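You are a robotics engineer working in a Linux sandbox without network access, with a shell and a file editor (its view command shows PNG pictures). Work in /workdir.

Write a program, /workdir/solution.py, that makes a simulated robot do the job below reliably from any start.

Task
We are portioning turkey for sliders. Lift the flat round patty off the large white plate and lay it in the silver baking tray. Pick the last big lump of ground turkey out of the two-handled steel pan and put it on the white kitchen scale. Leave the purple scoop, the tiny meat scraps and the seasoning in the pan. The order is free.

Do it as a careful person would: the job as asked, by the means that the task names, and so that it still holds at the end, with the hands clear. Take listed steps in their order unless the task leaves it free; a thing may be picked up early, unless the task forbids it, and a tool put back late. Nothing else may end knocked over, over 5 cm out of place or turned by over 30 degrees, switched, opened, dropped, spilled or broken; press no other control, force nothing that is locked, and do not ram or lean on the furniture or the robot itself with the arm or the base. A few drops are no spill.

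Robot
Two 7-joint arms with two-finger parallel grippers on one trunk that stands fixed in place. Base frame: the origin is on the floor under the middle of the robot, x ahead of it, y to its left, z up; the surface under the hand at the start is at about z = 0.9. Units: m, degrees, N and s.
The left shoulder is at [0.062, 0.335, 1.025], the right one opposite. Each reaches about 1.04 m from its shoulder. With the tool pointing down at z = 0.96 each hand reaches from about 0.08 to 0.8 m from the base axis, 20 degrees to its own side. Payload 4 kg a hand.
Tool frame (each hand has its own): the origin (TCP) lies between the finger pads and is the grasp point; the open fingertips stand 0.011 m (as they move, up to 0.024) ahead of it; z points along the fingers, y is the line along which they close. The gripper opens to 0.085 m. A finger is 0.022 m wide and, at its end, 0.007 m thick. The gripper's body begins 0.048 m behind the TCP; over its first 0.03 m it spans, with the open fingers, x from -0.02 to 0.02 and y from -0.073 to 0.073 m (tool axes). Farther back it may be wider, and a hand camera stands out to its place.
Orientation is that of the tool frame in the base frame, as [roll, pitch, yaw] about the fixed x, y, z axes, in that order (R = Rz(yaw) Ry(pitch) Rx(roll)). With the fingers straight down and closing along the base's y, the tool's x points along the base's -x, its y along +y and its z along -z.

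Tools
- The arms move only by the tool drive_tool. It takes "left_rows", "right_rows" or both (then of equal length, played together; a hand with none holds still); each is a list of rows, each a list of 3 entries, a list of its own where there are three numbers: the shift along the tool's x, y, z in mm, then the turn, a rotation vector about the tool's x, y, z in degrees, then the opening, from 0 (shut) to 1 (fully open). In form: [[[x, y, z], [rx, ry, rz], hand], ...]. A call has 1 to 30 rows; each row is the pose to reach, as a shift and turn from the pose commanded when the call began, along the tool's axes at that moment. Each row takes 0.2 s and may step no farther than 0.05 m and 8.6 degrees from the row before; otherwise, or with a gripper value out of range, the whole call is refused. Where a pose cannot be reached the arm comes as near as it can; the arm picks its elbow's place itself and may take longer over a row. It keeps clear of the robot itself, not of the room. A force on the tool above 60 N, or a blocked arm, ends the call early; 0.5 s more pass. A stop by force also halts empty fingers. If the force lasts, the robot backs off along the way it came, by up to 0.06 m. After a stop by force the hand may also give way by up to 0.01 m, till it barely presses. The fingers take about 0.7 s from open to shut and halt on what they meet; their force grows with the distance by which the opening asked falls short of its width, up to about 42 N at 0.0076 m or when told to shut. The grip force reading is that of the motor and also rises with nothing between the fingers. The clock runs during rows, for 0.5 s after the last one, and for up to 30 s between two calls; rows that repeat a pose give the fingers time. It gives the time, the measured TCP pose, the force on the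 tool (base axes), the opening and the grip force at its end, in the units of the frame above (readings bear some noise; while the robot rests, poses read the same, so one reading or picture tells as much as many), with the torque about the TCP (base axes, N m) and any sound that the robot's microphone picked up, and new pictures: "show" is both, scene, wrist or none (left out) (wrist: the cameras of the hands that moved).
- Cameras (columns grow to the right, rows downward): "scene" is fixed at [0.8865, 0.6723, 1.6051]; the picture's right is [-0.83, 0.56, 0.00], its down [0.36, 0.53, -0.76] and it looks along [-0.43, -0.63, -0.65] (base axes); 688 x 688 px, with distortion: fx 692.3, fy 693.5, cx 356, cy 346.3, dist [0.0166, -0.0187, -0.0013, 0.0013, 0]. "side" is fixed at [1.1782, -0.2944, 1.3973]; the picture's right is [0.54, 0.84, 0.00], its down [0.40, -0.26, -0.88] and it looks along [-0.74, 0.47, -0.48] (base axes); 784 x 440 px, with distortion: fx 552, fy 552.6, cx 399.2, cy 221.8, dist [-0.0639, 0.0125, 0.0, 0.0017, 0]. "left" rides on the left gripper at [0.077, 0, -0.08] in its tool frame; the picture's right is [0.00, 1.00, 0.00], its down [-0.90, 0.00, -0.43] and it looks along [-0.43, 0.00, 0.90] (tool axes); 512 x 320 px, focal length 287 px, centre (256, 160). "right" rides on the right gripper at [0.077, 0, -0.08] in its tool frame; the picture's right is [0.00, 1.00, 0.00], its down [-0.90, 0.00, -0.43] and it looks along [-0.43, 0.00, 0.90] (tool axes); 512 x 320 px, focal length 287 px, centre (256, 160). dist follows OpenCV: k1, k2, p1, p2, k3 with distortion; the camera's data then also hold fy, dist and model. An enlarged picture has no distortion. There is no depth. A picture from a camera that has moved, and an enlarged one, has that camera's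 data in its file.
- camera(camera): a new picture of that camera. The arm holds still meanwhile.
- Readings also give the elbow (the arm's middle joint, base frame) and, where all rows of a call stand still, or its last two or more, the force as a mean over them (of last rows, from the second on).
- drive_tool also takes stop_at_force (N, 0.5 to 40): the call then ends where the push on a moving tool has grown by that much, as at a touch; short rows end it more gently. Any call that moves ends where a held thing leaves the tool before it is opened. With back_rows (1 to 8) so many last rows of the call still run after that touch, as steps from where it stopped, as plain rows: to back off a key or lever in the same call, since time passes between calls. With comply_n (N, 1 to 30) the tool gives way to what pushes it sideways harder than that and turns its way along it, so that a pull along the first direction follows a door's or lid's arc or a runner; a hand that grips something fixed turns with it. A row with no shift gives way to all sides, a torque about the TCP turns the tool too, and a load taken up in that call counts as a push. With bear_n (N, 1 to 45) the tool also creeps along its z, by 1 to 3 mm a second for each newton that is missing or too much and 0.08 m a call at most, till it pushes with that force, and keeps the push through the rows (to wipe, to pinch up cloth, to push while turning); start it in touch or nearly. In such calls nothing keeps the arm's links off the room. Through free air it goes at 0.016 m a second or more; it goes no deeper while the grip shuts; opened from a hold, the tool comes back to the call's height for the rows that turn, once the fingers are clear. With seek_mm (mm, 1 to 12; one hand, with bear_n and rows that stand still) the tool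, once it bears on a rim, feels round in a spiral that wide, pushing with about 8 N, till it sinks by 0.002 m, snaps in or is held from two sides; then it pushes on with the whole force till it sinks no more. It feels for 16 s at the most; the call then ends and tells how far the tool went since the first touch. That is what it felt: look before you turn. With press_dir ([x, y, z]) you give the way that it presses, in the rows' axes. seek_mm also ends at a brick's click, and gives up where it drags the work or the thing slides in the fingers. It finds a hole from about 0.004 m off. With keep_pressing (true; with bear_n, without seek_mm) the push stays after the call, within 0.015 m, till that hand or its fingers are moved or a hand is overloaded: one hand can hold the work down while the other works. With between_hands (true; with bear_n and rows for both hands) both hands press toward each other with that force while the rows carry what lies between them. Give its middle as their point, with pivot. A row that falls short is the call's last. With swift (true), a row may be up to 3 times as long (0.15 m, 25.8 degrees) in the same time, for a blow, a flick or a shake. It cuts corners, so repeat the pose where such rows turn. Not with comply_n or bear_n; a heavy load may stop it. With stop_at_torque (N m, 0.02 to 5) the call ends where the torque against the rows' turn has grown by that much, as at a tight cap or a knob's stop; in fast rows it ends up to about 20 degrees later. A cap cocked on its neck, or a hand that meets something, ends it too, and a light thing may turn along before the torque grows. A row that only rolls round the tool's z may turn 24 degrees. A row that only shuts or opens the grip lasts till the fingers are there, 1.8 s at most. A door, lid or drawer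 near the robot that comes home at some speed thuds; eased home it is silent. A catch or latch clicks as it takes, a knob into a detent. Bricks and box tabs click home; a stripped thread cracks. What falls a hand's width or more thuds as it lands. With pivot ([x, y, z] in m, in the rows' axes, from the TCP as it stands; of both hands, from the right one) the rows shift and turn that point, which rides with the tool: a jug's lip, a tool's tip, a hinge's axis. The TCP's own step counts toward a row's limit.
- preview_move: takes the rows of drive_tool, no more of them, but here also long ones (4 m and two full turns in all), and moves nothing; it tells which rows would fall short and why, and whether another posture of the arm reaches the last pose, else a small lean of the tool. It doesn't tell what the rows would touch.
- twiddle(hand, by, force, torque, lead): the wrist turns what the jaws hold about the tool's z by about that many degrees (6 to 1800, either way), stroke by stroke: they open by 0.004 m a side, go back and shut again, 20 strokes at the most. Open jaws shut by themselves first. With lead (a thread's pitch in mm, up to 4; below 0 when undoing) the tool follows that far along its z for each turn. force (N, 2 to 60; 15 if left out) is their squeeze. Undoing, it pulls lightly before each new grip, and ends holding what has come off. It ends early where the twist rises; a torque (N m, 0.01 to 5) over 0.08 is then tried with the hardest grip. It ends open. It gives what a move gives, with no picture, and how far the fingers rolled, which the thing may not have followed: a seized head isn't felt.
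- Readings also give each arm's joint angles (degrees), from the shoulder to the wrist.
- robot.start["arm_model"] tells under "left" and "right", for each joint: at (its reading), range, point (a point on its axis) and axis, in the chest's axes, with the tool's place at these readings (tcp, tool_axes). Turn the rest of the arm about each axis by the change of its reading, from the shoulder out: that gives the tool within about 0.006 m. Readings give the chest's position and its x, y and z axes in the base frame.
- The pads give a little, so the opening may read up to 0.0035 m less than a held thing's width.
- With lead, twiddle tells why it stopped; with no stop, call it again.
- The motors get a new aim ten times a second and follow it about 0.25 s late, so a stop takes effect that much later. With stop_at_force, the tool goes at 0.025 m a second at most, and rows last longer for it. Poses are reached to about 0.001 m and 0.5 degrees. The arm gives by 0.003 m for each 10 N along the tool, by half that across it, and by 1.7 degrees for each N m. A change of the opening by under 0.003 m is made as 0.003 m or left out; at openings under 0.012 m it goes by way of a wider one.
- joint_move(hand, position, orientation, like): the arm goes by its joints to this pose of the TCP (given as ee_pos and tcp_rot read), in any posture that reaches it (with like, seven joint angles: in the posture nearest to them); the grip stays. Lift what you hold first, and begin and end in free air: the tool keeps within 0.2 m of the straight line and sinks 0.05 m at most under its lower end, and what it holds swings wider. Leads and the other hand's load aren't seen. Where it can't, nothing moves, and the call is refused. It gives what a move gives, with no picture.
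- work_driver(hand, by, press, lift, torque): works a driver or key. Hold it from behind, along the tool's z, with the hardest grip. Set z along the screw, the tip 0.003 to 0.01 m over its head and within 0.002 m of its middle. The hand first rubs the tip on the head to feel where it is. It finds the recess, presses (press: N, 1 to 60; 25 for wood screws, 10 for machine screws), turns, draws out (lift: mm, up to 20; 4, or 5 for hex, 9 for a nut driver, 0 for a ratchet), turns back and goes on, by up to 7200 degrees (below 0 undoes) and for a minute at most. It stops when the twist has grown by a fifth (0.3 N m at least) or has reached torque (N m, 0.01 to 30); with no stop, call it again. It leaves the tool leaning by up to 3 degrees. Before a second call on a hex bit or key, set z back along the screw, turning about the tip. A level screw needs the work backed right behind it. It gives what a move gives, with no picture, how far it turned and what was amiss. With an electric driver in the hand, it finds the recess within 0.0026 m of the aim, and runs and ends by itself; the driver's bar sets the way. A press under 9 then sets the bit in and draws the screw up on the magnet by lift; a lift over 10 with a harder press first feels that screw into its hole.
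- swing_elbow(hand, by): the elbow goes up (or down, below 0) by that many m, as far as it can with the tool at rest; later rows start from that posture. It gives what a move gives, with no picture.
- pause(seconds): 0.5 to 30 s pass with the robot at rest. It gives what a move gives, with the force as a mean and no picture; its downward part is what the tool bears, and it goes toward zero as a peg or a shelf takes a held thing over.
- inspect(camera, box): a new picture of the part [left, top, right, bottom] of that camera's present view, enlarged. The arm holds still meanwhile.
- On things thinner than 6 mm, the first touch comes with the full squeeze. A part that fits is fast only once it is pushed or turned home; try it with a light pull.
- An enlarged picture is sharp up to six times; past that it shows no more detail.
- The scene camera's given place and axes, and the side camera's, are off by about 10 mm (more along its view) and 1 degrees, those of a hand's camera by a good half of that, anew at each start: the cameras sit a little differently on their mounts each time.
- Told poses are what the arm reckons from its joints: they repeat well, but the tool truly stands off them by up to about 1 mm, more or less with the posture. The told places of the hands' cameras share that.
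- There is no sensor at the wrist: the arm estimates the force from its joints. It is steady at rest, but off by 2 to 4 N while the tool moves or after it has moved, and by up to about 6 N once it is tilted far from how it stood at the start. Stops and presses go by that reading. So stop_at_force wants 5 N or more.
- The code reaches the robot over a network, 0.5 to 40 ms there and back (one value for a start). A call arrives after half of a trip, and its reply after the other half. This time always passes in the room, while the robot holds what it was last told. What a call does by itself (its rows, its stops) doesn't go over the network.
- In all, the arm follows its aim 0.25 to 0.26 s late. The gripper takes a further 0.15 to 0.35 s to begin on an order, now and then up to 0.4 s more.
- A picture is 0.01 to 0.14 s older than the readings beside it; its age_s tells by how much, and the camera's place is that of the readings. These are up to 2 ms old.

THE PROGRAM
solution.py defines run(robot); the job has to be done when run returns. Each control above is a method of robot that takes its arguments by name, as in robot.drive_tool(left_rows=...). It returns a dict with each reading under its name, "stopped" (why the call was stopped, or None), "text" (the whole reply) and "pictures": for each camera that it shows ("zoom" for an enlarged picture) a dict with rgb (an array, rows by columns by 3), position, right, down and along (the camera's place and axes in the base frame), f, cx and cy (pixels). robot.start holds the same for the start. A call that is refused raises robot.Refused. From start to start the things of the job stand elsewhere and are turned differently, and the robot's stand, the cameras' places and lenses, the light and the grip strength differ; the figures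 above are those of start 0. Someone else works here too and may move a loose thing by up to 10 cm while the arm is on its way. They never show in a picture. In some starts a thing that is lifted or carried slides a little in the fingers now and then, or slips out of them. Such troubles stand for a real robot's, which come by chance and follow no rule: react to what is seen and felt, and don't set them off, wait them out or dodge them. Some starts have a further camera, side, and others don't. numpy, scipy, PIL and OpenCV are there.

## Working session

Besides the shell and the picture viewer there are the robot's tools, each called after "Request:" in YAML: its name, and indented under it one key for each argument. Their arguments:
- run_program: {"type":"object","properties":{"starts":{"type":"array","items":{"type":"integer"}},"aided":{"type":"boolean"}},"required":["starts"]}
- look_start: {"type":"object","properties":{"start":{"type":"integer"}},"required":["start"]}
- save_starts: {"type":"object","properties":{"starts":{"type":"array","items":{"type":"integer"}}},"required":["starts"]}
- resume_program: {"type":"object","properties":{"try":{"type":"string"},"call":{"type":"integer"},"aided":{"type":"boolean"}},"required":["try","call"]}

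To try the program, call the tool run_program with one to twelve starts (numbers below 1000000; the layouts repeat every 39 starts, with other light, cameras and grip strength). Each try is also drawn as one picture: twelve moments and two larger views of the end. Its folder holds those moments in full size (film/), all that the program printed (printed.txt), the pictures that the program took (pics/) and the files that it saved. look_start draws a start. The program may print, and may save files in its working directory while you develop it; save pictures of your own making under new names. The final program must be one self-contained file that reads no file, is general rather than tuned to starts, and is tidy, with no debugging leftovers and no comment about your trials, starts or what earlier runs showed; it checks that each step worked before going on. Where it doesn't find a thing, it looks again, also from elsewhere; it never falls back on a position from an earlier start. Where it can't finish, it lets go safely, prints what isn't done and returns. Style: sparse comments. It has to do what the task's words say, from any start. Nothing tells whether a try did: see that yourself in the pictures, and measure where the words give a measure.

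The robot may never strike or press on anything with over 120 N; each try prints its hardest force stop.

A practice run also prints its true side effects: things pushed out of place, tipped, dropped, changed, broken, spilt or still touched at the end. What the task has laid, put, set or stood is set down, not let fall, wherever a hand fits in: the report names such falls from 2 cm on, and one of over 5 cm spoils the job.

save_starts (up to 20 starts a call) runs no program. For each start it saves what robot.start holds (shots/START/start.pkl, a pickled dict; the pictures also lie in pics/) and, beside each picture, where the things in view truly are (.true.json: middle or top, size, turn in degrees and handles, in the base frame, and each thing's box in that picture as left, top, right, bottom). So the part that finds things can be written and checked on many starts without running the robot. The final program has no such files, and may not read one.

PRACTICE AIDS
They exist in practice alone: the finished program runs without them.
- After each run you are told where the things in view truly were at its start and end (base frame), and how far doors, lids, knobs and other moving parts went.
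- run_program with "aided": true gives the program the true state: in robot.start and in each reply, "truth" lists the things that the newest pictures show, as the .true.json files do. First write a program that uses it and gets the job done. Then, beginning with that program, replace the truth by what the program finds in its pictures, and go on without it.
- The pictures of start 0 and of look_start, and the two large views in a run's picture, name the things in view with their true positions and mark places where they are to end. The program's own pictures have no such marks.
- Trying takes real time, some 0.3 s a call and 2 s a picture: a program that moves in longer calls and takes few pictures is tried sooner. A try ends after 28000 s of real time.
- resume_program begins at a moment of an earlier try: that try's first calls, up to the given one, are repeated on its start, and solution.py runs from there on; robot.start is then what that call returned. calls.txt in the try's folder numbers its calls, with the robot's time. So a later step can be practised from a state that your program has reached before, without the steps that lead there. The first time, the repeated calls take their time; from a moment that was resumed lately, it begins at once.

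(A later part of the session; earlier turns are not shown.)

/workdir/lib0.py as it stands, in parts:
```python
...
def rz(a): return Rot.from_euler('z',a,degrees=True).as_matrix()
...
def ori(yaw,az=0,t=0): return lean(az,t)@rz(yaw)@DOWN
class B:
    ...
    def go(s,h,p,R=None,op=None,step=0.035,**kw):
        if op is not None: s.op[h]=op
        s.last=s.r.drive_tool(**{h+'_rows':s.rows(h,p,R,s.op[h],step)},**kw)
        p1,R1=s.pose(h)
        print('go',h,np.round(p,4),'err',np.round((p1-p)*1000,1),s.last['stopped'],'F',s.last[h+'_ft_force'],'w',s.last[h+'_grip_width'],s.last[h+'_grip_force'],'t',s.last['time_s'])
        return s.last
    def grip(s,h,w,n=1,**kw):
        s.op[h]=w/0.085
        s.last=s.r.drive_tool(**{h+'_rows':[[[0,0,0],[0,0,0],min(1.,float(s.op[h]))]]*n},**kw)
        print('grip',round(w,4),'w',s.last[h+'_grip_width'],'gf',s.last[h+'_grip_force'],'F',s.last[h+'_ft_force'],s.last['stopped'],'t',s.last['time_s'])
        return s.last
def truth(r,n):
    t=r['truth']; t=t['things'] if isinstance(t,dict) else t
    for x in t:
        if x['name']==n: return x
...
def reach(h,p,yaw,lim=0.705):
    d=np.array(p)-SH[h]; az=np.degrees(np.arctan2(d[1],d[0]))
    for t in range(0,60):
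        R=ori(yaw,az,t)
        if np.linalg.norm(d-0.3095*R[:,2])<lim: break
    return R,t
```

View /tmp/m.png

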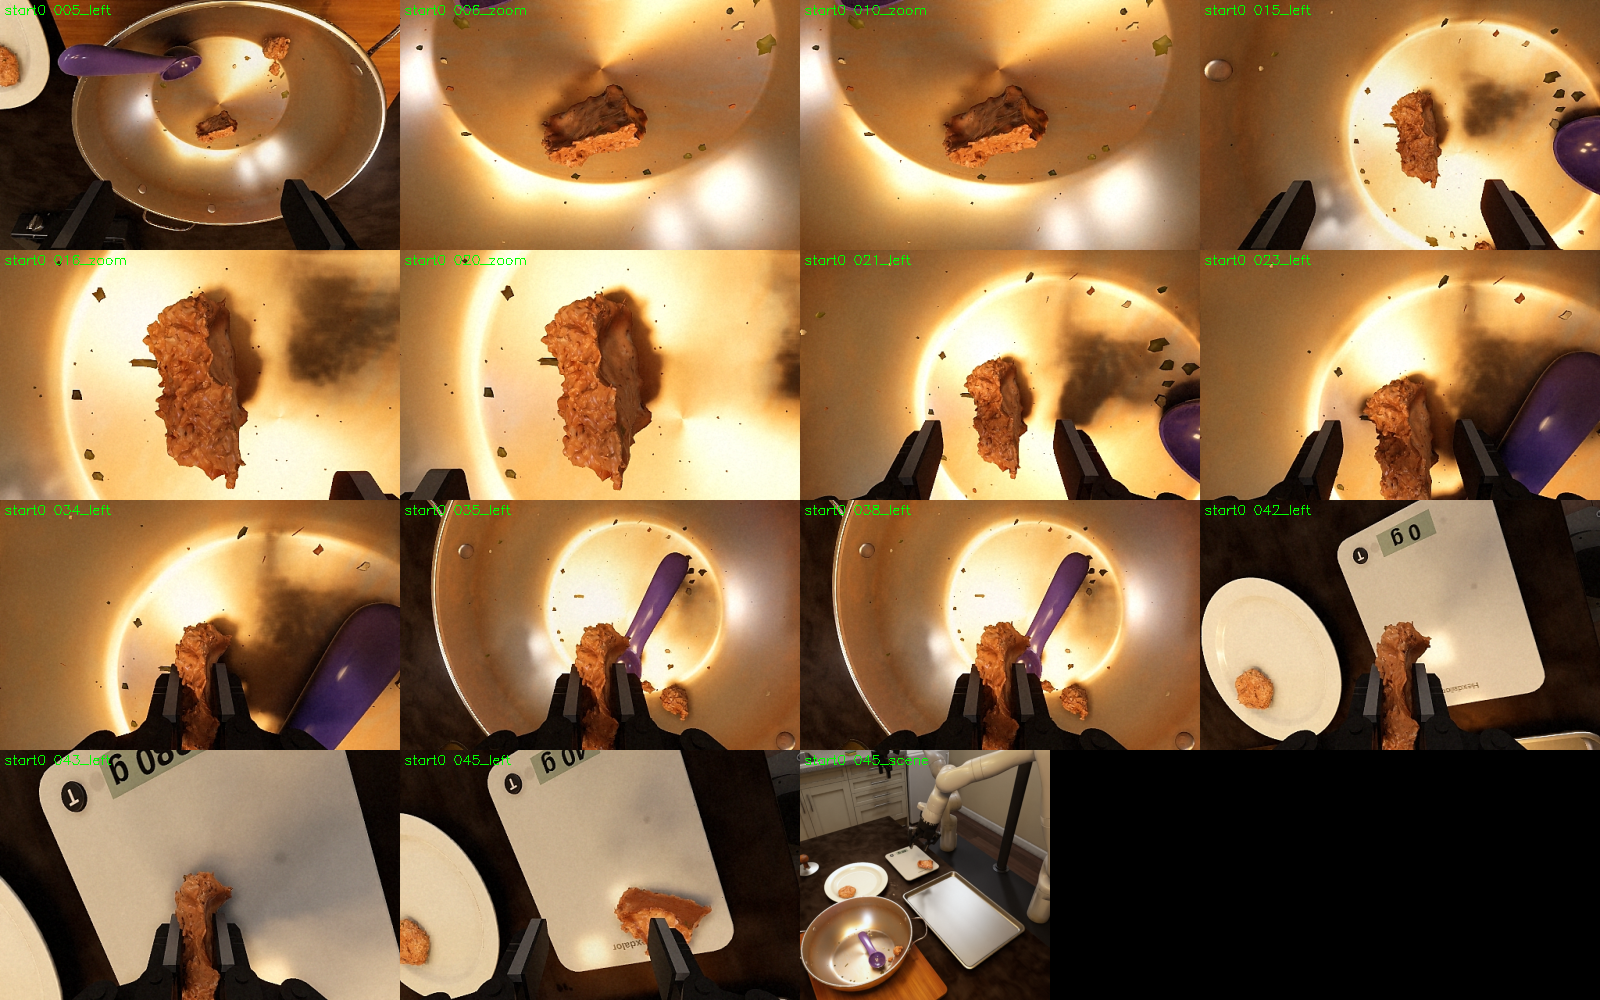

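View /workdir/runs/007_start0/film.png

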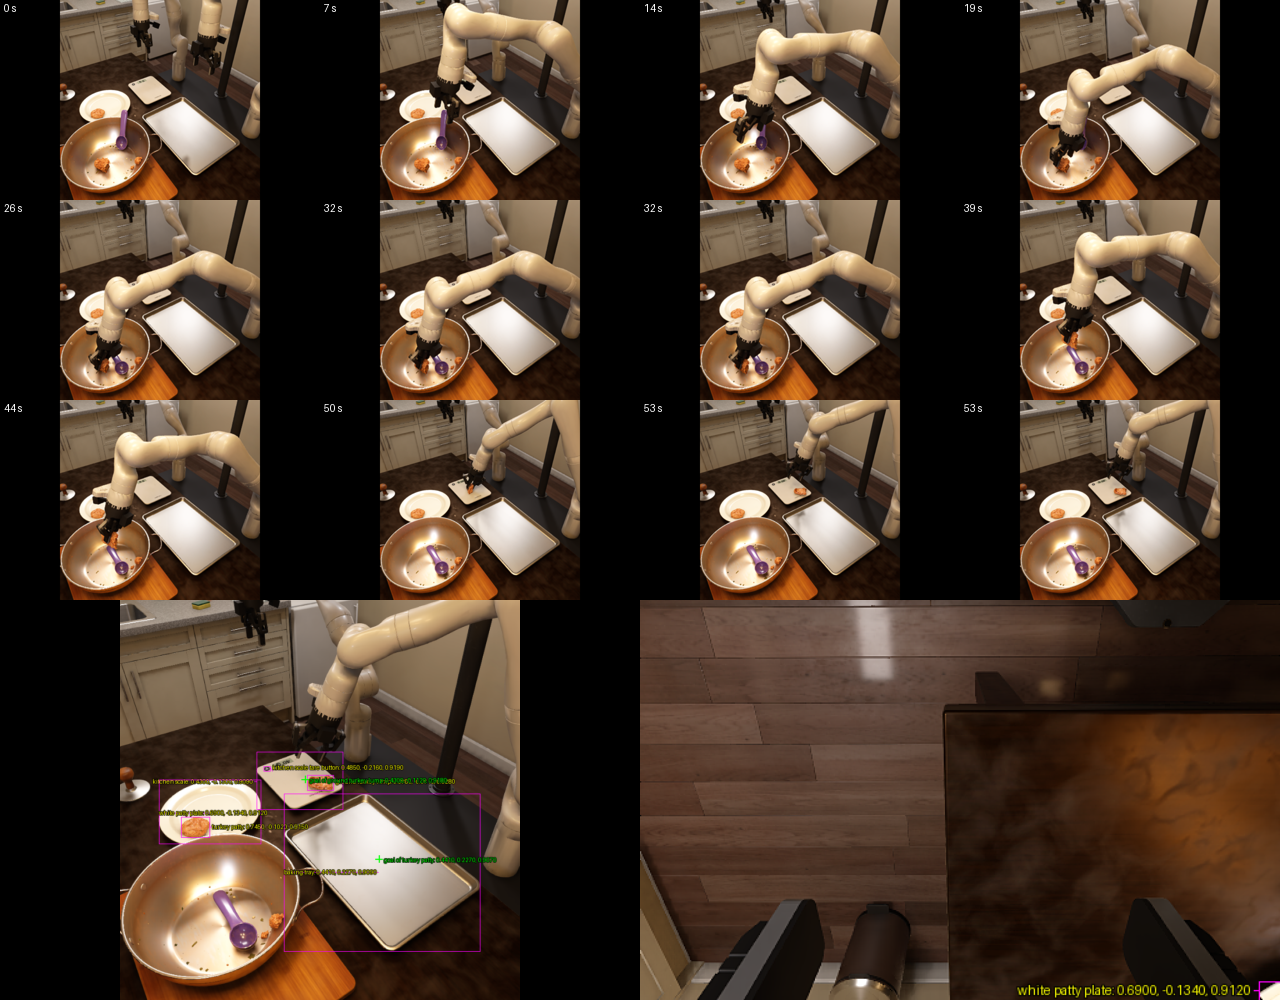

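```bash
cd /workdir; cat lib0.py > solution.py; cat >> solution.py <<'E'
import io,contextlib
def run(robot):
    out=[]
    try:
        with contextlib.redirect_stdout(io.StringIO()): main(robot,out)
    finally: print(*out,sep='\n')
def main(robot,out):
    b=B(robot); h='left'
    L=np.array(truth(robot.start,'ground turkey lump')['centre']); sc=np.array(truth(robot.start,'kitchen scale pan')['top'])
    def tp(r,tag=''):
        t=truth(r,'ground turkey lump'); s=truth(r,'purple portion scoop')
        out.append(f"{tag} {r['left_ee_pos']} w {r['left_grip_width']} {r['left_grip_force']} Fz {r['left_ft_force'][2]} "+(f"lump {t['centre']} {t['top_z']}" if t else '')+(f" scoop {s['centre']} {s['tilt']}" if s else ''))
    b.go('right',[0.3,-0.6,1.15],ori(0))
    P=L+[-0.12,0,0.19]; R,t=reach(h,P,0); b.go(h,P,R)
    R,t=reach(h,L+[0,0,0.02],112,0.72); out.append(t)
    tp(b.go(h,L-R[:,2]*0.16,R,op=0.05/0.085,show='wrist'))
    for d in (0.06,0.04,0.03,0.019): tp(b.go(h,L-R[:,2]*d+[0.003,0,0],R,step=0.01,show='both'),d)
    for w in (0.03,0.0235,0.02): tp(b.grip(h,w,2,show='wrist'),'grip')
    tp(b.go(h,L-R[:,2]*0.15,R,step=0.02,show='wrist'),'up')
    R2=rz(-45)@R
    tp(b.go(h,sc+[0,0,0.15],R2,show='wrist'))
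    tp(b.go(h,sc+[0,0,0.034],R2,step=0.02,show='wrist'),'down')
    for w in (0.03,0.05): tp(b.grip(h,w,2,show='wrist'),'open')
    for d in (0.015,0.03,0.05,0.08): tp(b.go(h,sc+[0,0,0.034]-d*R2[:,2],R2,step=0.01,show='wrist'),d)
E
```

```text
(no output)
```

Request:
run_program:
  starts: [0]
  aided: true

```text
start 0: the program ran to its end; ended at 34 s after 19 calls; force stops 0; side effects: scoop was pushed out of place; picture: runs/008_start0/film.png
truly, at the start (base frame, m): turkey patty middle [0.745, -0.102, 0.915]; baking tray middle [0.441, 0.227, 0.909], turned -89.0 degrees; ground turkey lump middle [0.833, 0.197, 0.936]; kitchen scale pan top [0.43, -0.112, 0.918], turned 0.0 degrees; kitchen scale tare button middle [0.485, -0.216, 0.919], slid to -0.0 (shut 0.0, open 0.002); kitchen scale middle [0.43, -0.13, 0.909], turned 0.0 degrees; white patty plate middle [0.69, -0.134, 0.912], turned -90.0 degrees; purple portion scoop middle [0.704, 0.127, 0.984], turned 45.0 degrees
truly, at the end (base frame, m): turkey patty middle [0.745, -0.102, 0.915]; baking tray middle [0.441, 0.227, 0.909], turned -89.0 degrees; ground turkey lump middle [0.435, -0.113, 0.934]; kitchen scale pan top [0.43, -0.112, 0.918], turned 0.0 degrees; kitchen scale middle [0.43, -0.13, 0.909], turned 0.0 degrees; kitchen scale tare button middle [0.485, -0.216, 0.919], slid to -0.0 (shut 0.0, open 0.002); white patty plate middle [0.69, -0.134, 0.912], turned -90.0 degrees; parsley leaf middle [0.772, 0.124, 0.92], turned -90.0 degrees
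truly, parts that move: kitchen scale tare button slides from 0 (shut) to 2 (open) mm: -0 at the start, -0 to -0 on the way, -0 at the end
19
 [0.7818, 0.2055, 1.0869] w 0.0504 0.1 Fz 2.0 lump [0.833, 0.197, 0.936] 0.958 scoop [0.704, 0.127, 0.984] 54
0.06 [0.8168, 0.2003, 0.9939] w 0.0504 0.1 Fz 1.3 lump [0.833, 0.197, 0.936] 0.958
0.04 [0.8231, 0.2001, 0.9728] w 0.0504 0.0 Fz 1.8 lump [0.833, 0.197, 0.936] 0.958
0.03 [0.8262, 0.1978, 0.9654] w 0.0504 0.0 Fz 0.5 lump [0.833, 0.197, 0.936] 0.958
0.019 [0.8299, 0.1982, 0.9526] w 0.0504 0.1 Fz 2.1 lump [0.833, 0.197, 0.936] 0.958
grip [0.8298, 0.1982, 0.9526] w 0.0304 0.1 Fz 2.2 lump [0.834, 0.198, 0.936] 0.958
grip [0.83, 0.1981, 0.9535] w 0.0236 0.7 Fz 2.0 lump [0.835, 0.198, 0.937] 0.959
grip [0.8299, 0.1981, 0.9538] w 0.02 2.0 Fz 2.2 lump [0.835, 0.198, 0.937] 0.96
up [0.7851, 0.2059, 1.0777] w 0.0196 1.2 Fz -0.5 lump [0.79, 0.206, 1.06] 1.084 scoop [0.704, 0.127, 0.984] 54
 [0.4291, -0.1114, 1.0685] w 0.0196 0.4 Fz -1.0 lump [0.434, -0.115, 1.048] 1.076
down [0.4308, -0.1117, 0.9522] w 0.0196 1.1 Fz 2.6 lump [0.435, -0.115, 0.934] 0.96
open [0.4303, -0.1112, 0.9514] w 0.0295 0.1 Fz 0.7 lump [0.435, -0.113, 0.934] 0.957
open [0.4303, -0.1112, 0.9514] w 0.0497 0.1 Fz 0.7 lump [0.435, -0.113, 0.934] 0.957
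0.015 [0.4277, -0.1089, 0.9661] w 0.0497 0.1 Fz -1.3 lump [0.435, -0.113, 0.934] 0.957
0.03 [0.4243, -0.1034, 0.98] w 0.0497 0.0 Fz -0.2 lump [0.435, -0.113, 0.934] 0.957
0.05 [0.4208, -0.0986, 0.9997] w 0.0497 0.0 Fz -1.3 lump [0.435, -0.113, 0.934] 0.957
0.08 [0.4145, -0.0908, 1.028] w 0.0497 0.0 Fz -0.6 lump [0.435, -0.113, 0.934] 0.957
```

View /workdir/runs/008_start0/film.png

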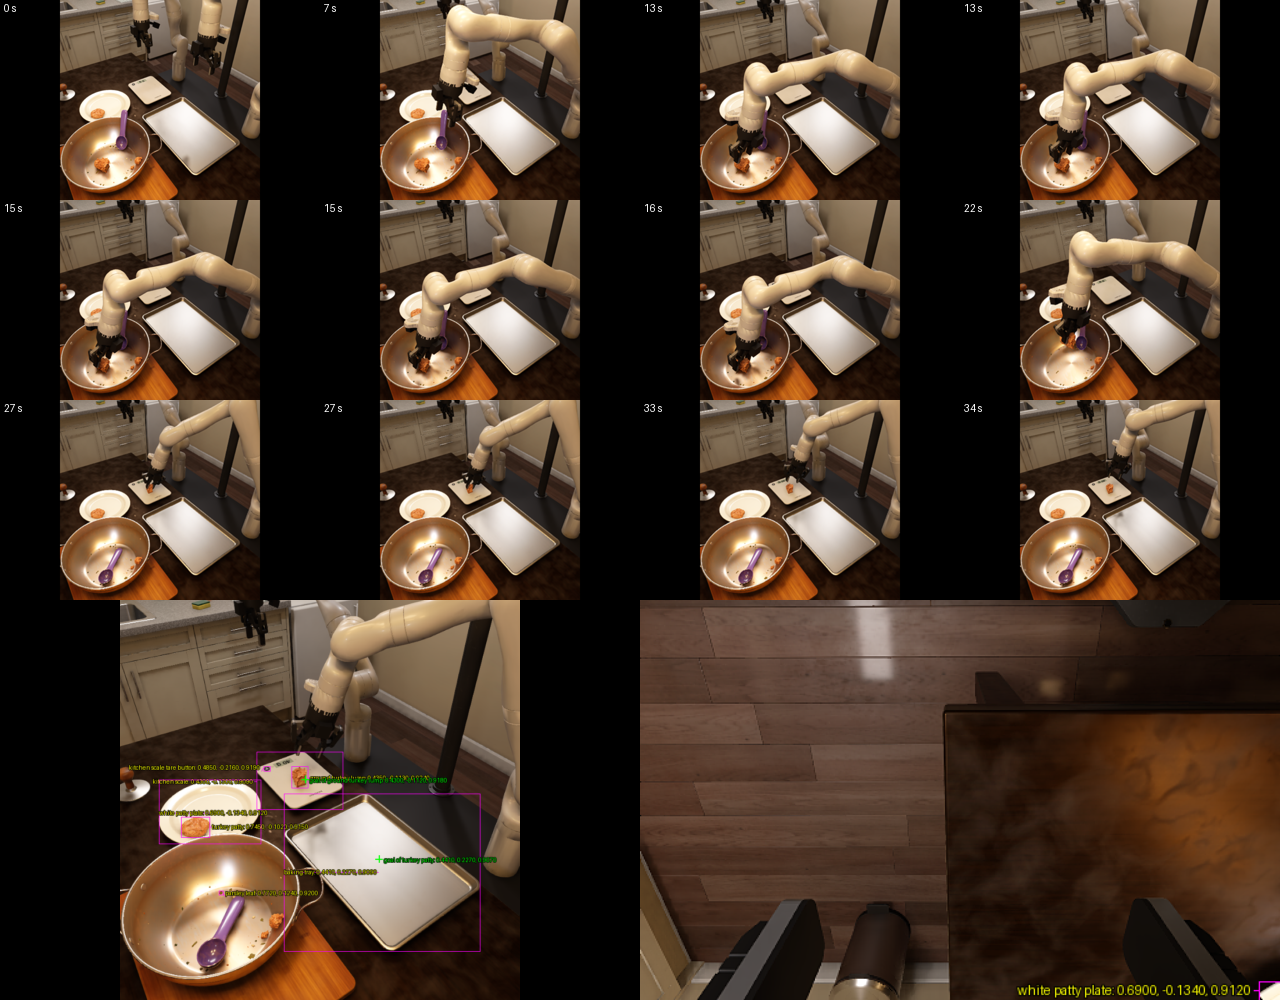

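```bash
cd /workdir; mkdir -p parts; cat > parts/motion.py <<'E'
import cv2
import numpy as np
from scipy.spatial.transform import Rotation

SHOULDER = {"left": np.array([0.062, 0.335, 1.025]), "right": np.array([0.062, -0.335, 1.025])}
WRIST_TO_TCP, WRIST_REACH = 0.31, 0.712
FULL_OPEN = 0.085
DOWN = np.diag([-1.0, 1.0, -1.0])


def unit(degrees):
    return np.array([np.cos(np.radians(degrees)), np.sin(np.radians(degrees))])


def bearing(v):
    return np.degrees(np.arctan2(v[1], v[0]))


def wrap(degrees, period=360.0):
    return (degrees + period / 2) % period - period / 2


def make_pose(position, yaw, lean=(0.0, 0.0)):
    """A pose is [x, y, z, yaw, lean_x, lean_y]; lean is how far the fingers point off plumb."""
    return np.array([*position, yaw, *lean], float)


def lean_matrix(lean):
    return Rotation.from_rotvec([lean[1], -lean[0], 0.0], degrees=True).as_matrix()


def axes(pose):
    return lean_matrix(pose[4:]) @ Rotation.from_euler("z", pose[3], degrees=True).as_matrix() @ DOWN


def shifted(pose, offset):
    return pose + np.r_[offset, 0, 0, 0]


def tip_ahead(width):
    """How far the fingertips stand ahead of the TCP; they swing on links as they close."""
    return 0.011 + np.sqrt(0.0575 ** 2 - (0.037 - (FULL_OPEN - width) / 2) ** 2) - 0.044


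class Arm:
    def __init__(self, robot, side):
        self.robot, self.side = robot, side
        self.sign = 1 if side == "left" else -1
        self.reply = robot.start
        self.width = min(self.read("grip_width"), FULL_OPEN)

    def read(self, name):
        return self.reply[f"{self.side}_{name}"]

    def frame(self):
        return np.array(self.read("ee_pos")), Rotation.from_euler("xyz", self.read("tcp_rot"), degrees=True).as_matrix()

    def mid_yaw(self, position):
        return bearing(position[:2] - SHOULDER[self.side][:2]) + 180 * self.sign

    def pose(self):
        position, R = self.frame()
        lean = np.degrees(np.arccos(np.clip(-R[2, 2], -1, 1))) * unit(bearing(R[:2, 2]))
        yaw = bearing((lean_matrix(lean).T @ R @ DOWN)[:2, 0])
        by_joint = self.mid_yaw(position) - self.sign * self.read("joint angles")[6]
        return make_pose(position, by_joint + wrap(yaw - by_joint), lean)

    def in_reach(self, pose, lean_dir=None):
        """The pose, leant just enough to bring the wrist within reach."""
        arm = pose[:3] - SHOULDER[self.side]
        lean_dir = unit(bearing(arm)) if lean_dir is None else lean_dir
        leans = pose[4:] + np.arange(0, 45, 0.25)[:, None] * lean_dir
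        angle = np.radians(np.linalg.norm(leans, axis=1))
        fingers = np.c_[np.radians(leans) * np.sinc(angle / np.pi)[:, None], -np.cos(angle)]
        excess = np.maximum(np.linalg.norm(arm - WRIST_TO_TCP * fingers, axis=1) - WRIST_REACH, 0)
        return np.r_[pose[:4], leans[np.argmin(excess)]]

    def drive(self, rows, **options):
        self.reply = self.robot.drive_tool(**{f"{self.side}_rows": rows}, **options)
        return self.reply["stopped"]

    def move(self, *waypoints, step=0.04, width=None, **options):
        """Go through the waypoints; gives the reason if the motion was cut short."""
        self.width = self.width if width is None else width
        corners = np.array([self.pose(), *waypoints])
        path = np.concatenate([np.linspace(a, b, 24, endpoint=False) for a, b in zip(corners, corners[1:])] + [corners[-1:]])
        path[1:] = [self.in_reach(p) for p in path[1:]]
        delta = np.diff(path, axis=0)
        turn = np.abs(delta[:, 3]) + np.linalg.norm(delta[:, 4:], axis=1)
        effort = np.r_[0, np.cumsum(np.maximum(np.linalg.norm(delta[:, :3], axis=1) / step, turn / 7.5) + 1e-9)]
        marks = np.linspace(0, effort[-1], int(np.ceil(effort[-1])) + 1)[1:]
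        poses = np.array([np.interp(marks, effort, column) for column in path.T]).T
        for first in range(0, len(poses), 30):
            position, R = self.frame()
            rows = [[(1000 * R.T @ (p[:3] - position)).tolist(),
                     Rotation.from_matrix(R.T @ axes(p)).as_rotvec(degrees=True).tolist(),
                     self.width / FULL_OPEN] for p in poses[first:first + 30]]
            if self.drive(rows, **options):
                return self.reply["stopped"]
        return None

    def grip(self, width, **options):
        self.width = float(np.clip(width, 0, FULL_OPEN))
        self.drive([[[0, 0, 0], [0, 0, 0], self.width / FULL_OPEN]] * 2, **options)
E
cat > parts/aided.py <<'E'

import pickle
def truth(r,n):
    t=r['truth']; t=t['things'] if isinstance(t,dict) else t
    for x in t:
        if x['name']==n: return x
NAMES={'turkey patty':'P','ground turkey lump':'L','baking tray':'T','kitchen scale':'S','white patty plate':'W','purple portion scoop':'C'}
def run(robot):
    D=[]; T={}
    def upd(r,tag):
        for n,k in NAMES.items():
            t=truth(r,n)
            if t:
                c=np.array(t['centre'])
                if k in T and np.linalg.norm(c-T[k])>0.006 and not tag.startswith(k.lower()+'h'): print('MOVED',k,T[k],c,tag,r.get('time_s'))
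                T[k]=c
    def shot(a,tag,pause=True):
        if pause: a.reply=robot.pause(seconds=0.5)
        r=robot.camera(camera=a.side); upd(r,tag)
        D.append(dict(tag=tag,side=a.side,pic=r['pictures'][a.side],frame=a.frame(),width=a.read('grip_width'),T=dict(T),truth=r['truth']))
    def pair(a,p,tag,half=0.02):
        for s in (-1,1):
            a.move(shifted(p,axes(p)[:,1]*half*s)); shot(a,tag+str(s))
    def rel(a,k): return np.round((T[k]-a.read('ee_pos'))*1000).astype(int).tolist()
    try:
        upd(robot.start,'start')
        l,r=Arm(robot,'left'),Arm(robot,'right')
        r.move(make_pose([0.36,-0.2,1.22],0)); shot(r,'survey_r')
        r.move(make_pose([0.3,-0.56,1.2],-70))
        l.move(make_pose([0.28,0.25,1.22],0)); shot(l,'survey_l')
        l.move(make_pose([0.56,0.17,1.22],0)); shot(l,'survey_pan')
        pan=T['L'][:2]+[-0.032,0.003]
        pair(l,l.in_reach(make_pose([pan[0]-0.09,pan[1],1.14],10)),'lump_far')
        g=l.in_reach(make_pose(T['L']+[0.002,0,0.015],112)); z=axes(g)[:,2]
        l.move(shifted(g,-0.17*z))
        pair(l,shifted(g,-0.075*z),'lump_near')
        g=l.in_reach(make_pose(T['L']+[0.002,0,0.015],112)); z=axes(g)[:,2]
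        g[:2]-=z[:2]*0.01
        l.move(shifted(g,-0.04*z),width=0.05); shot(l,'lump_pre',False)
        l.move(g,step=0.012); shot(l,'lump_at',False)
        w=0.03; f=[]
        while w>0.012:
            l.grip(w); f.append((l.read('grip_width'),l.read('grip_force')))
            if l.read('grip_force')>2.5: break
            w-=0.0032
        shot(l,'lh_grip',False); f.append(rel(l,'L'))
        up=shifted(g,-z*(1.1-g[2])/-z[2]); l.move(up,step=0.03); shot(l,'lh_up',False); f.append(rel(l,'L'))
        sc=T['S']+[0,0.018,0.009]; turn=-45
        lean=Rotation.from_euler('z',turn,degrees=True).as_matrix()[:2,:2]@g[4:]
        via=make_pose([*(pan+0.2*unit(165)),1.1],112,g[4:])
        l.move(via,make_pose([sc[0],sc[1],1.02],112+turn,lean)); shot(l,'lh_over',False); f.append(rel(l,'L'))
        sc=T['S']+[0,0.018,0.009]
        d=make_pose([sc[0],sc[1],g[2]-0.001],112+turn,lean)
        l.move(shifted(d,[0,0,0.02])); l.move(d,step=0.008); l.grip(0.055)
        l.move(shifted(d,-0.09*axes(d)[:,2]),step=0.015); shot(l,'lh_placed',False)
        print('lump',f,np.round(T['L']-sc,3))
        l.move(shifted(d,[-0.05,0.1,0.24]),make_pose([0.3,0.64,1.22],180,(0,-15)),width=0.085); shot(l,'park_l')
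        r.move(make_pose([0.5,-0.2,1.16],-20))
        pair(r,r.in_reach(make_pose([T['W'][0]-0.06,T['W'][1],1.1],-10)),'patty_far')
        yaw=bearing(T['P']-T['W'])
        def gp(z): return r.in_reach(make_pose([T['P'][0],T['P'][1],z],yaw-180),unit(yaw))
        g=gp(0.93); z=axes(g)[:,2]
        r.move(shifted(g,-0.14*z))
        pair(r,shifted(g,-0.07*z),'patty_near')
        g=gp(0.93); g[:2]-=z[:2]*0.012
        r.move(shifted(g,-0.02*z),step=0.02); shot(r,'patty_pre',False)
        r.move(shifted(g,0.025*z),step=0.005,stop_at_force=6); shot(r,'patty_at',False)
        W=0.046
        p=r.pose(); f=[round(p[2],4)]; g=shifted(p,-z*(tip_ahead(W)-0.011-0.0005))
        r.move(g); r.grip(0.066); r.grip(W); f+=[(r.read('grip_width'),r.read('grip_force'))]; t0=r.reply['time_s']
        tr=T['T'][:2]+[0,-0.04]; a0=bearing(g[:2]-pan); a1=a0+wrap(bearing(tr-pan)-a0); H=0.965
        way=[make_pose([*g[:2],H],g[3],g[4:])]+[make_pose([*(pan+0.34*unit(a0+(a1-a0)*k)),H],g[3]) for k in (0.25,0.5,0.7)]+[make_pose([*tr,0.955],g[3])]
        s=r.move(*way,step=0.048); shot(r,'ph_over',False); f+=[s,round(r.reply['time_s']-t0,1),rel(r,'P'),r.read('grip_force')]
        shot(l,'park_l2',False)
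        r.move(shifted(r.pose(),[0,0,-0.04]),step=0.005,stop_at_force=6); f.append(round(r.pose()[2],4)); r.grip(0.075)
        r.move(shifted(r.pose(),[0,0,0.1]),step=0.025); shot(r,'ph_placed',False)
        print('patty',f)
    finally:
        pickle.dump(D,open('data.pkl','wb'))
E
cat parts/motion.py parts/aided.py > solution.py
```

```text
(no output)
```

Request:
run_program:
  starts: [1,7,19,28]
  aided: true

```text
start 1: the program ran to its end; ended at 87 s after 73 calls; force stops 0; side effects: none; picture: runs/009_start1/film.png
truly, at the start (base frame, m): turkey patty middle [0.695, -0.152, 0.915]; baking tray middle [0.356, 0.298, 0.909], turned 85.0 degrees; ground turkey lump middle [0.783, 0.147, 0.936]; kitchen scale pan top [0.38, -0.162, 0.918], turned 0.0 degrees; kitchen scale middle [0.38, -0.18, 0.909], turned 0.0 degrees; kitchen scale tare button middle [0.435, -0.266, 0.919], slid to -0.0 (shut 0.0, open 0.002); purple portion scoop middle [0.654, 0.077, 0.984], turned 45.0 degrees; white patty plate middle [0.64, -0.184, 0.912], turned -90.0 degrees; ground turkey scrap middle [0.665, 0.206, 0.935]; ground turkey scrap middle [0.694, 0.213, 0.923]
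truly, at the end (base frame, m): turkey patty middle [0.356, 0.258, 0.912]; baking tray middle [0.356, 0.298, 0.909], turned 85.0 degrees; ground turkey lump middle [0.381, -0.163, 0.935]; kitchen scale pan top [0.38, -0.162, 0.918], turned 0.0 degrees; ground turkey scrap middle [0.665, 0.206, 0.935]; purple portion scoop middle [0.654, 0.077, 0.984], turned 45.0 degrees; ground turkey scrap middle [0.694, 0.213, 0.923]; parsley leaf middle [0.732, 0.237, 0.92], turned -90.0 degrees; steel mixing pan middle [0.751, 0.15, 0.969], turned -90.0 degrees; bamboo chopping board middle [0.756, 0.171, 0.908], turned -90.0 degrees
truly, parts that move: kitchen scale tare button slides from 0 (shut) to 2 (open) mm: -0 at the start, -0 to -0 on the way, -0 at the end
lump [(0.0303, 0.2), (0.0264, 0.6), (0.024, 1.0), (0.0207, 1.5), (0.018, 2.9), [2, 1, -16], [4, -1, -16], [2, -2, -17]] [ 0.001 -0.001  0.017]
patty [np.float64(0.9192), (0.0471, 2.4), None, 3.3, [1, 0, -19], 0.4, np.float64(0.9275)]

start 7: the program ran to its end; ended at 87 s after 73 calls; force stops 0; side effects: scoop was pushed out of place; picture: runs/009_start7/film.png
truly, at the start (base frame, m): turkey patty middle [0.745, -0.202, 0.915]; baking tray middle [0.425, 0.189, 0.909], turned -76.0 degrees; ground turkey lump middle [0.833, 0.097, 0.936]; kitchen scale pan top [0.43, -0.212, 0.918], turned 0.0 degrees; kitchen scale middle [0.43, -0.23, 0.909], turned 0.0 degrees; kitchen scale tare button middle [0.485, -0.316, 0.919], slid to -0.0 (shut 0.0, open 0.002); purple portion scoop middle [0.704, 0.027, 0.984], turned 45.0 degrees; white patty plate middle [0.69, -0.234, 0.912], turned -90.0 degrees; ground turkey scrap middle [0.715, 0.156, 0.935]
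truly, at the end (base frame, m): turkey patty middle [0.424, 0.149, 0.912]; baking tray middle [0.425, 0.189, 0.909], turned -76.0 degrees; ground turkey lump middle [0.43, -0.213, 0.935]; kitchen scale pan top [0.43, -0.212, 0.918], turned 0.0 degrees; ground turkey scrap middle [0.715, 0.156, 0.935]; ground turkey scrap middle [0.744, 0.163, 0.923]; purple portion scoop middle [0.788, 0.105, 0.928], turned 80.0 degrees; steel mixing pan middle [0.801, 0.1, 0.969], turned -90.0 degrees; kitchen scale middle [0.43, -0.23, 0.909], turned 0.0 degrees; bamboo chopping board middle [0.806, 0.121, 0.908], turned -90.0 degrees
truly, parts that move: kitchen scale tare button slides from 0 (shut) to 2 (open) mm: -0 at the start, -0 to -0 on the way, -0 at the end
MOVED C [0.704 0.027 0.984] [0.747 0.068 0.948] lump_at None
MOVED C [0.747 0.068 0.948] [0.788 0.105 0.928] lh_grip None
lump [(0.0304, 0.5), (0.0264, 0.1), (0.0236, 0.9), (0.0204, 2.5), (0.0175, 3.2), [5, 1, -15], [5, 1, -15], [4, -3, -15]] [ 0.    -0.001  0.017]
patty [np.float64(0.9194), (0.0473, 1.8), None, 3.1, [-1, 0, -20], 0.7, np.float64(0.9268)]

start 19: the program ran to its end; ended at 88 s after 74 calls; force stops 0; side effects: none; picture: runs/009_start19/film.png
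truly, at the start (base frame, m): turkey patty middle [0.695, -0.102, 0.915]; baking tray middle [0.339, 0.293, 0.909], turned 91.0 degrees; ground turkey lump middle [0.783, 0.197, 0.936]; kitchen scale pan top [0.38, -0.112, 0.918], turned 0.0 degrees; kitchen scale middle [0.38, -0.13, 0.909], turned 0.0 degrees; kitchen scale tare button middle [0.435, -0.216, 0.919], slid to -0.0 (shut 0.0, open 0.002); purple portion scoop middle [0.654, 0.127, 0.984], turned 45.0 degrees; ground turkey scrap middle [0.665, 0.256, 0.935]; ground turkey scrap middle [0.694, 0.263, 0.923]; white patty plate middle [0.64, -0.134, 0.912], turned -90.0 degrees; steel mixing pan middle [0.751, 0.2, 0.969], turned -90.0 degrees; parsley leaf middle [0.732, 0.287, 0.92], turned -90.0 degrees; bamboo chopping board middle [0.756, 0.221, 0.908], turned -90.0 degrees; parsley leaf middle [0.809, 0.206, 0.92], turned -90.0 degrees
truly, at the end (base frame, m): turkey patty middle [0.339, 0.252, 0.912]; baking tray middle [0.339, 0.293, 0.909], turned 91.0 degrees; ground turkey lump middle [0.379, -0.111, 0.936]; kitchen scale pan top [0.38, -0.112, 0.918], turned 0.0 degrees; ground turkey scrap middle [0.665, 0.256, 0.935]; purple portion scoop middle [0.654, 0.127, 0.984], turned 45.0 degrees; ground turkey scrap middle [0.694, 0.263, 0.923]; kitchen scale middle [0.38, -0.13, 0.909], turned 0.0 degrees; parsley leaf middle [0.732, 0.287, 0.92], turned -90.0 degrees; steel mixing pan middle [0.751, 0.2, 0.969], turned -90.0 degrees; bamboo chopping board middle [0.756, 0.221, 0.908], turned -90.0 degrees
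truly, parts that move: kitchen scale tare button slides from 0 (shut) to 2 (open) mm: -0 at the start, -0 to -0 on the way, -0 at the end
lump [(0.0303, 0.1), (0.0265, 0.4), (0.0231, 1.1), (0.0207, 2.2), (0.0173, 1.4), (0.015, 3.9), [2, 1, -14], [4, 1, -14], [3, -1, -14]] [-0.001  0.001  0.018]
patty [np.float64(0.9182), (0.0473, 2.0), None, 4.0, [0, 0, -18], 0.7, np.float64(0.9259)]

start 28: the program ran to its end; ended at 84 s after 73 calls; force stops 0; side effects: none; picture: runs/009_start28/film.png
truly, at the start (base frame, m): turkey patty middle [0.695, -0.102, 0.915]; baking tray middle [0.35, 0.384, 0.909], turned 95.0 degrees; ground turkey lump middle [0.783, 0.197, 0.936]; kitchen scale pan top [0.38, -0.112, 0.918], turned 0.0 degrees; kitchen scale middle [0.38, -0.13, 0.909], turned 0.0 degrees; kitchen scale tare button middle [0.435, -0.216, 0.919], slid to -0.0 (shut 0.0, open 0.002); white patty plate middle [0.64, -0.134, 0.912], turned -90.0 degrees; purple portion scoop middle [0.654, 0.127, 0.984], turned 45.0 degrees; ground turkey scrap middle [0.665, 0.256, 0.935]
truly, at the end (base frame, m): turkey patty middle [0.352, 0.349, 0.913]; baking tray middle [0.35, 0.384, 0.909], turned 95.0 degrees; ground turkey lump middle [0.38, -0.112, 0.935]; kitchen scale pan top [0.38, -0.112, 0.918], turned 0.0 degrees; ground turkey scrap middle [0.665, 0.256, 0.935]; ground turkey scrap middle [0.694, 0.263, 0.923]; purple portion scoop middle [0.654, 0.127, 0.984], turned 45.0 degrees; parsley leaf middle [0.732, 0.287, 0.92], turned -90.0 degrees; steel mixing pan middle [0.751, 0.2, 0.969], turned -90.0 degrees; bamboo chopping board middle [0.756, 0.221, 0.908], turned -90.0 degrees; parsley leaf middle [0.722, 0.124, 0.92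], turned -90.0 degrees
truly, parts that move: kitchen scale tare button slides from 0 (shut) to 2 (open) mm: -0 at the start, -0 to -0 on the way, -0 at the end
lump [(0.0305, 0.5), (0.0265, 0.8), (0.0227, 0.6), (0.0205, 2.5), (0.0173, 3.8), [2, 0, -14], [3, 0, -14], [1, -2, -15]] [0.    0.    0.017]
patty [np.float64(0.9178), (0.0447, 2.9), None, 3.6, [2, 3, -16], 0.2, np.float64(0.9303)]
```

```bash
cd /workdir; ls runs/009_start7; python - <<'E'
import pickle,numpy as np,cv2,glob
exec(open('parts/motion.py').read())
ims=[]
for s in (7,1):
    D=pickle.load(open(glob.glob(f'runs/009_start{s}/**/data.pkl',recursive=True)[0],'rb'))
    for d in D:
        if d['tag'] in('lump_pre','lump_at'):
            p,R=d['frame']; w=d['width']
            pts=np.array([[x,y,tip_ahead(w)] for x in(-.011,.011) for y in (-w/2-.007,w/2+.007)])@R.T+p
            C=D[0]['T']['C']; ax=np.array([np.cos(np.radians(54))*.707]*2+[-np.sin(np.radians(54))])
            sc=np.array([C+ax*t for t in (-0.082,-0.04,0,0.04,0.06)])
            print(s,d['tag'],p,'low',pts[:,2].min().round(4),'scoop in tool',np.round((sc-p)@R,3).tolist())
            if s==7: ims.append(d['pic']['rgb'][:,:,::-1])
a=cv2.imread('shots/0/pics/000_scene.png')[20:270,420:610]; b=cv2.imread('shots/9/pics/000_scene.png')[0:250,120:310]; c=cv2.imread('shots/2/pics/000_scene.png')[0:250,440:630]; e=cv2.imread('shots/4/pics/000_scene.png')[70:320,40:230]
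row=np.hstack([a,b,c,e]); row=cv2.resize(row,(1024,337),interpolation=cv2.INTER_CUBIC); row=((row/255.)**0.7*255).astype(np.uint8)
cv2.imwrite('/tmp/m.png',np.vstack([np.hstack(ims),row]))
E
```

```text
calls.txt
data.pkl
film
film.png
pics
printed.txt
solution.py
7 lump_pre [0.8149 0.1031 0.9872] low 0.9548 scoop in tool [[0.07, 0.148, -0.102], [0.051, 0.137, -0.066], [0.033, 0.126, -0.032], [0.015, 0.116, 0.002], [0.006, 0.111, 0.019]]
7 lump_at [0.8312 0.0989 0.9511] low 0.9188 scoop in tool [[0.07, 0.149, -0.141], [0.051, 0.138, -0.105], [0.033, 0.128, -0.071], [0.015, 0.117, -0.037], [0.005, 0.112, -0.02]]
1 lump_pre [0.7732 0.1501 0.9892] low 0.9611 scoop in tool [[0.053, 0.168, -0.088], [0.038, 0.152, -0.052], [0.024, 0.137, -0.018], [0.01, 0.121, 0.017], [0.003, 0.114, 0.034]]
1 lump_at [0.7826 0.1471 0.951 ] low 0.9229 scoop in tool [[0.052, 0.168, -0.127], [0.037, 0.152, -0.091], [0.023, 0.137, -0.057], [0.009, 0.122, -0.023], [0.002, 0.114, -0.006]]
```

View /tmp/m.png

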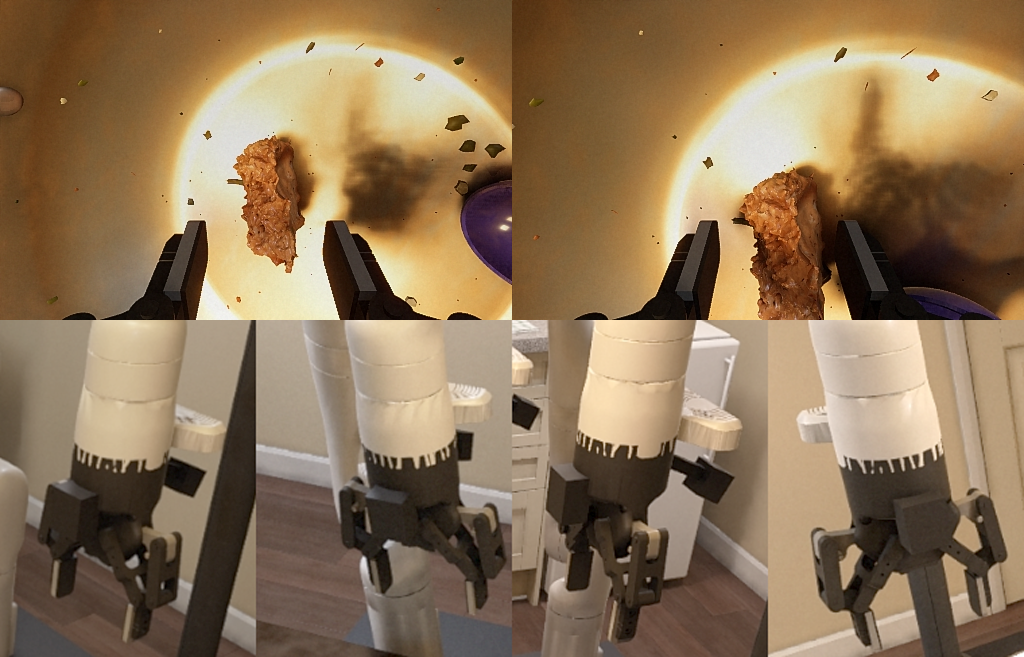

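```bash
cd /workdir; cat > dv.py <<'E'
import pickle,numpy as np,cv2,glob
def load(s):
    f=sorted(glob.glob(f'runs/*_start{s}/data.pkl'))[-1]
    return {d['tag']:d for d in pickle.load(open(f,'rb'))}
def mont(ims,n,W=400,labs=None):
    out=[]
    for i,im in enumerate(ims):
        if im.ndim==2: im=np.dstack([im]*3)
        im=np.clip(im,0,255).astype(np.uint8); h=int(W*0.625); sc=min(W/im.shape[1],h/im.shape[0])
        im=cv2.resize(im,None,fx=sc,fy=sc,interpolation=cv2.INTER_AREA); o=np.zeros((h,W,3),np.uint8); o[:min(h,im.shape[0]),:min(W,im.shape[1])]=im[:h,:W]
        if labs: cv2.putText(o,str(labs[i]),(3,12),0,0.42,(0,255,0),1)
        out.append(o)
    while len(out)%n: out.append(out[0]*0)
    cv2.imwrite('/tmp/m.png',np.vstack([np.hstack(out[i:i+n]) for i in range(0,len(out),n)])[:,:,::-1])
E
python - <<'E'
from dv import *
D=load(19); tags=['survey_r','survey_l','survey_pan','lump_far-1','lump_near1','lh_up','lh_over','lh_placed','park_l','patty_far1','patty_near1','patty_pre','patty_at','ph_over','park_l2','ph_placed']
mont([D[t]['pic']['rgb'] for t in tags],4,labs=tags)
E
```

```text
(no output)
```

View /tmp/m.png

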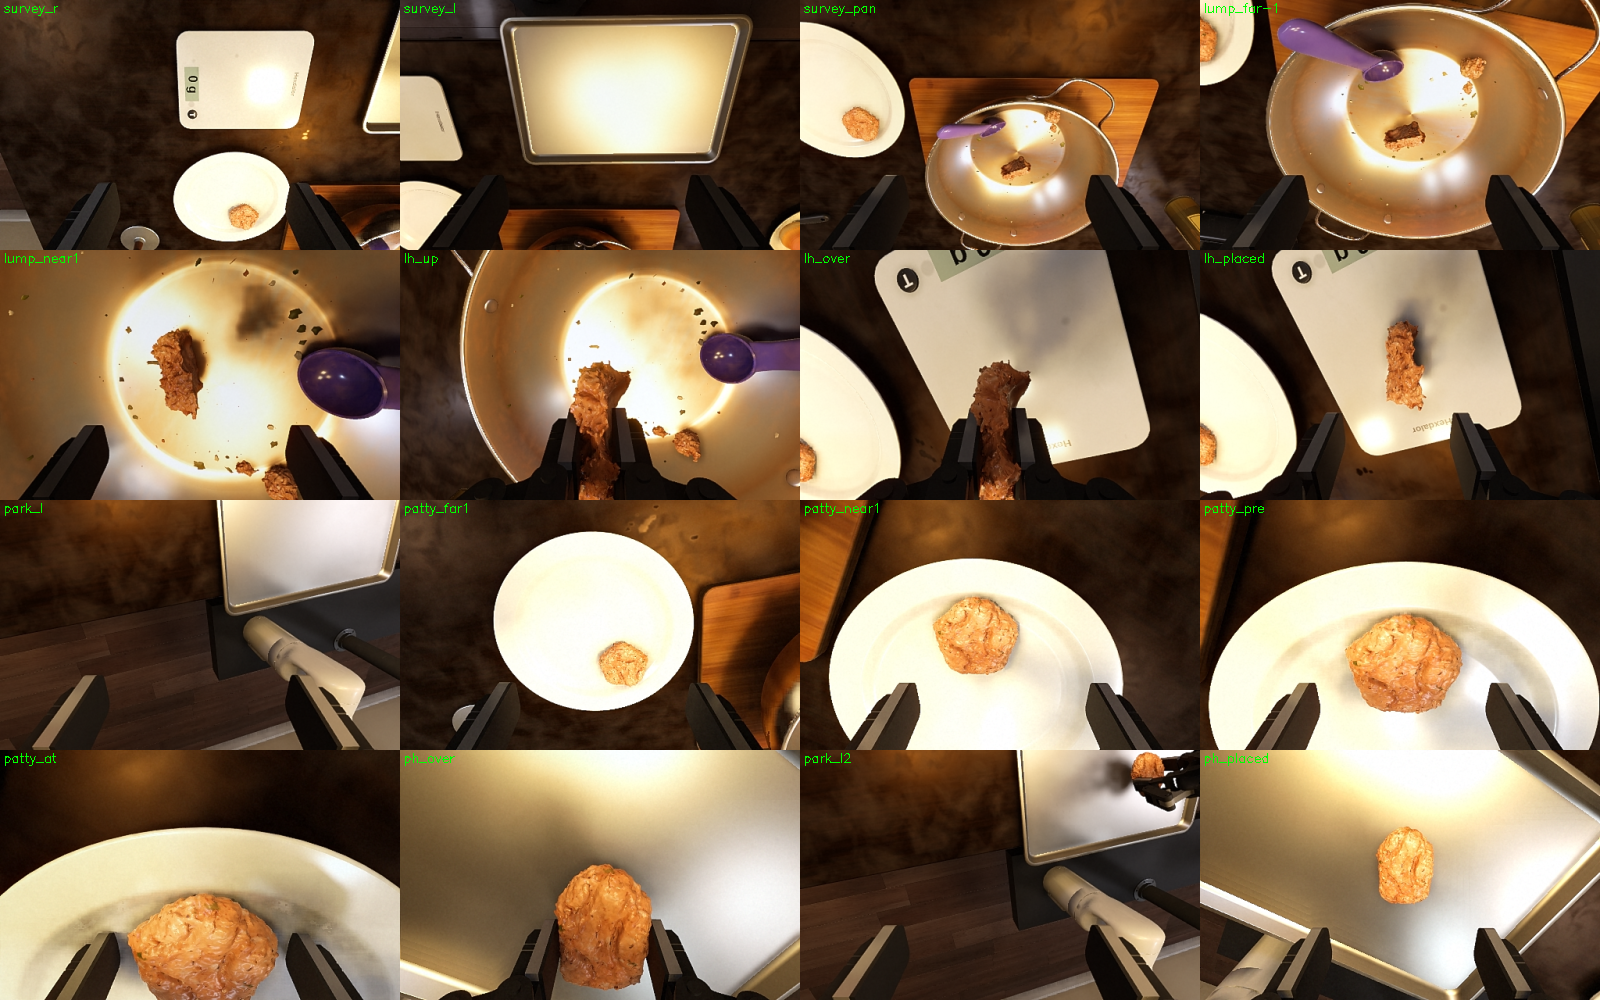

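```bash
cd /workdir; python - <<'E'
s=open('parts/aided.py').read()
s=s.replace("        g[:2]-=z[:2]*0.01\n","""        g[:2]-=z[:2]*0.01
        low=min((axes(g)@[x,y,tip_ahead(0.05)])[2] for x in(-.011,.011) for y in (-.032,.032))
        g[:3]+=z*(0.926-low-g[2])/z[2]
""")
s=s.replace("make_pose([0.3,0.64,1.22],180,(0,-15))","make_pose([0.36,0.62,1.25],260,(0,-5))")
s=s.replace("print('lump',f,","print('lump',f[-4:],")
open('parts/aided.py','w').write(s)
E
cat parts/motion.py parts/aided.py > solution.py
```

```text
(no output)
```

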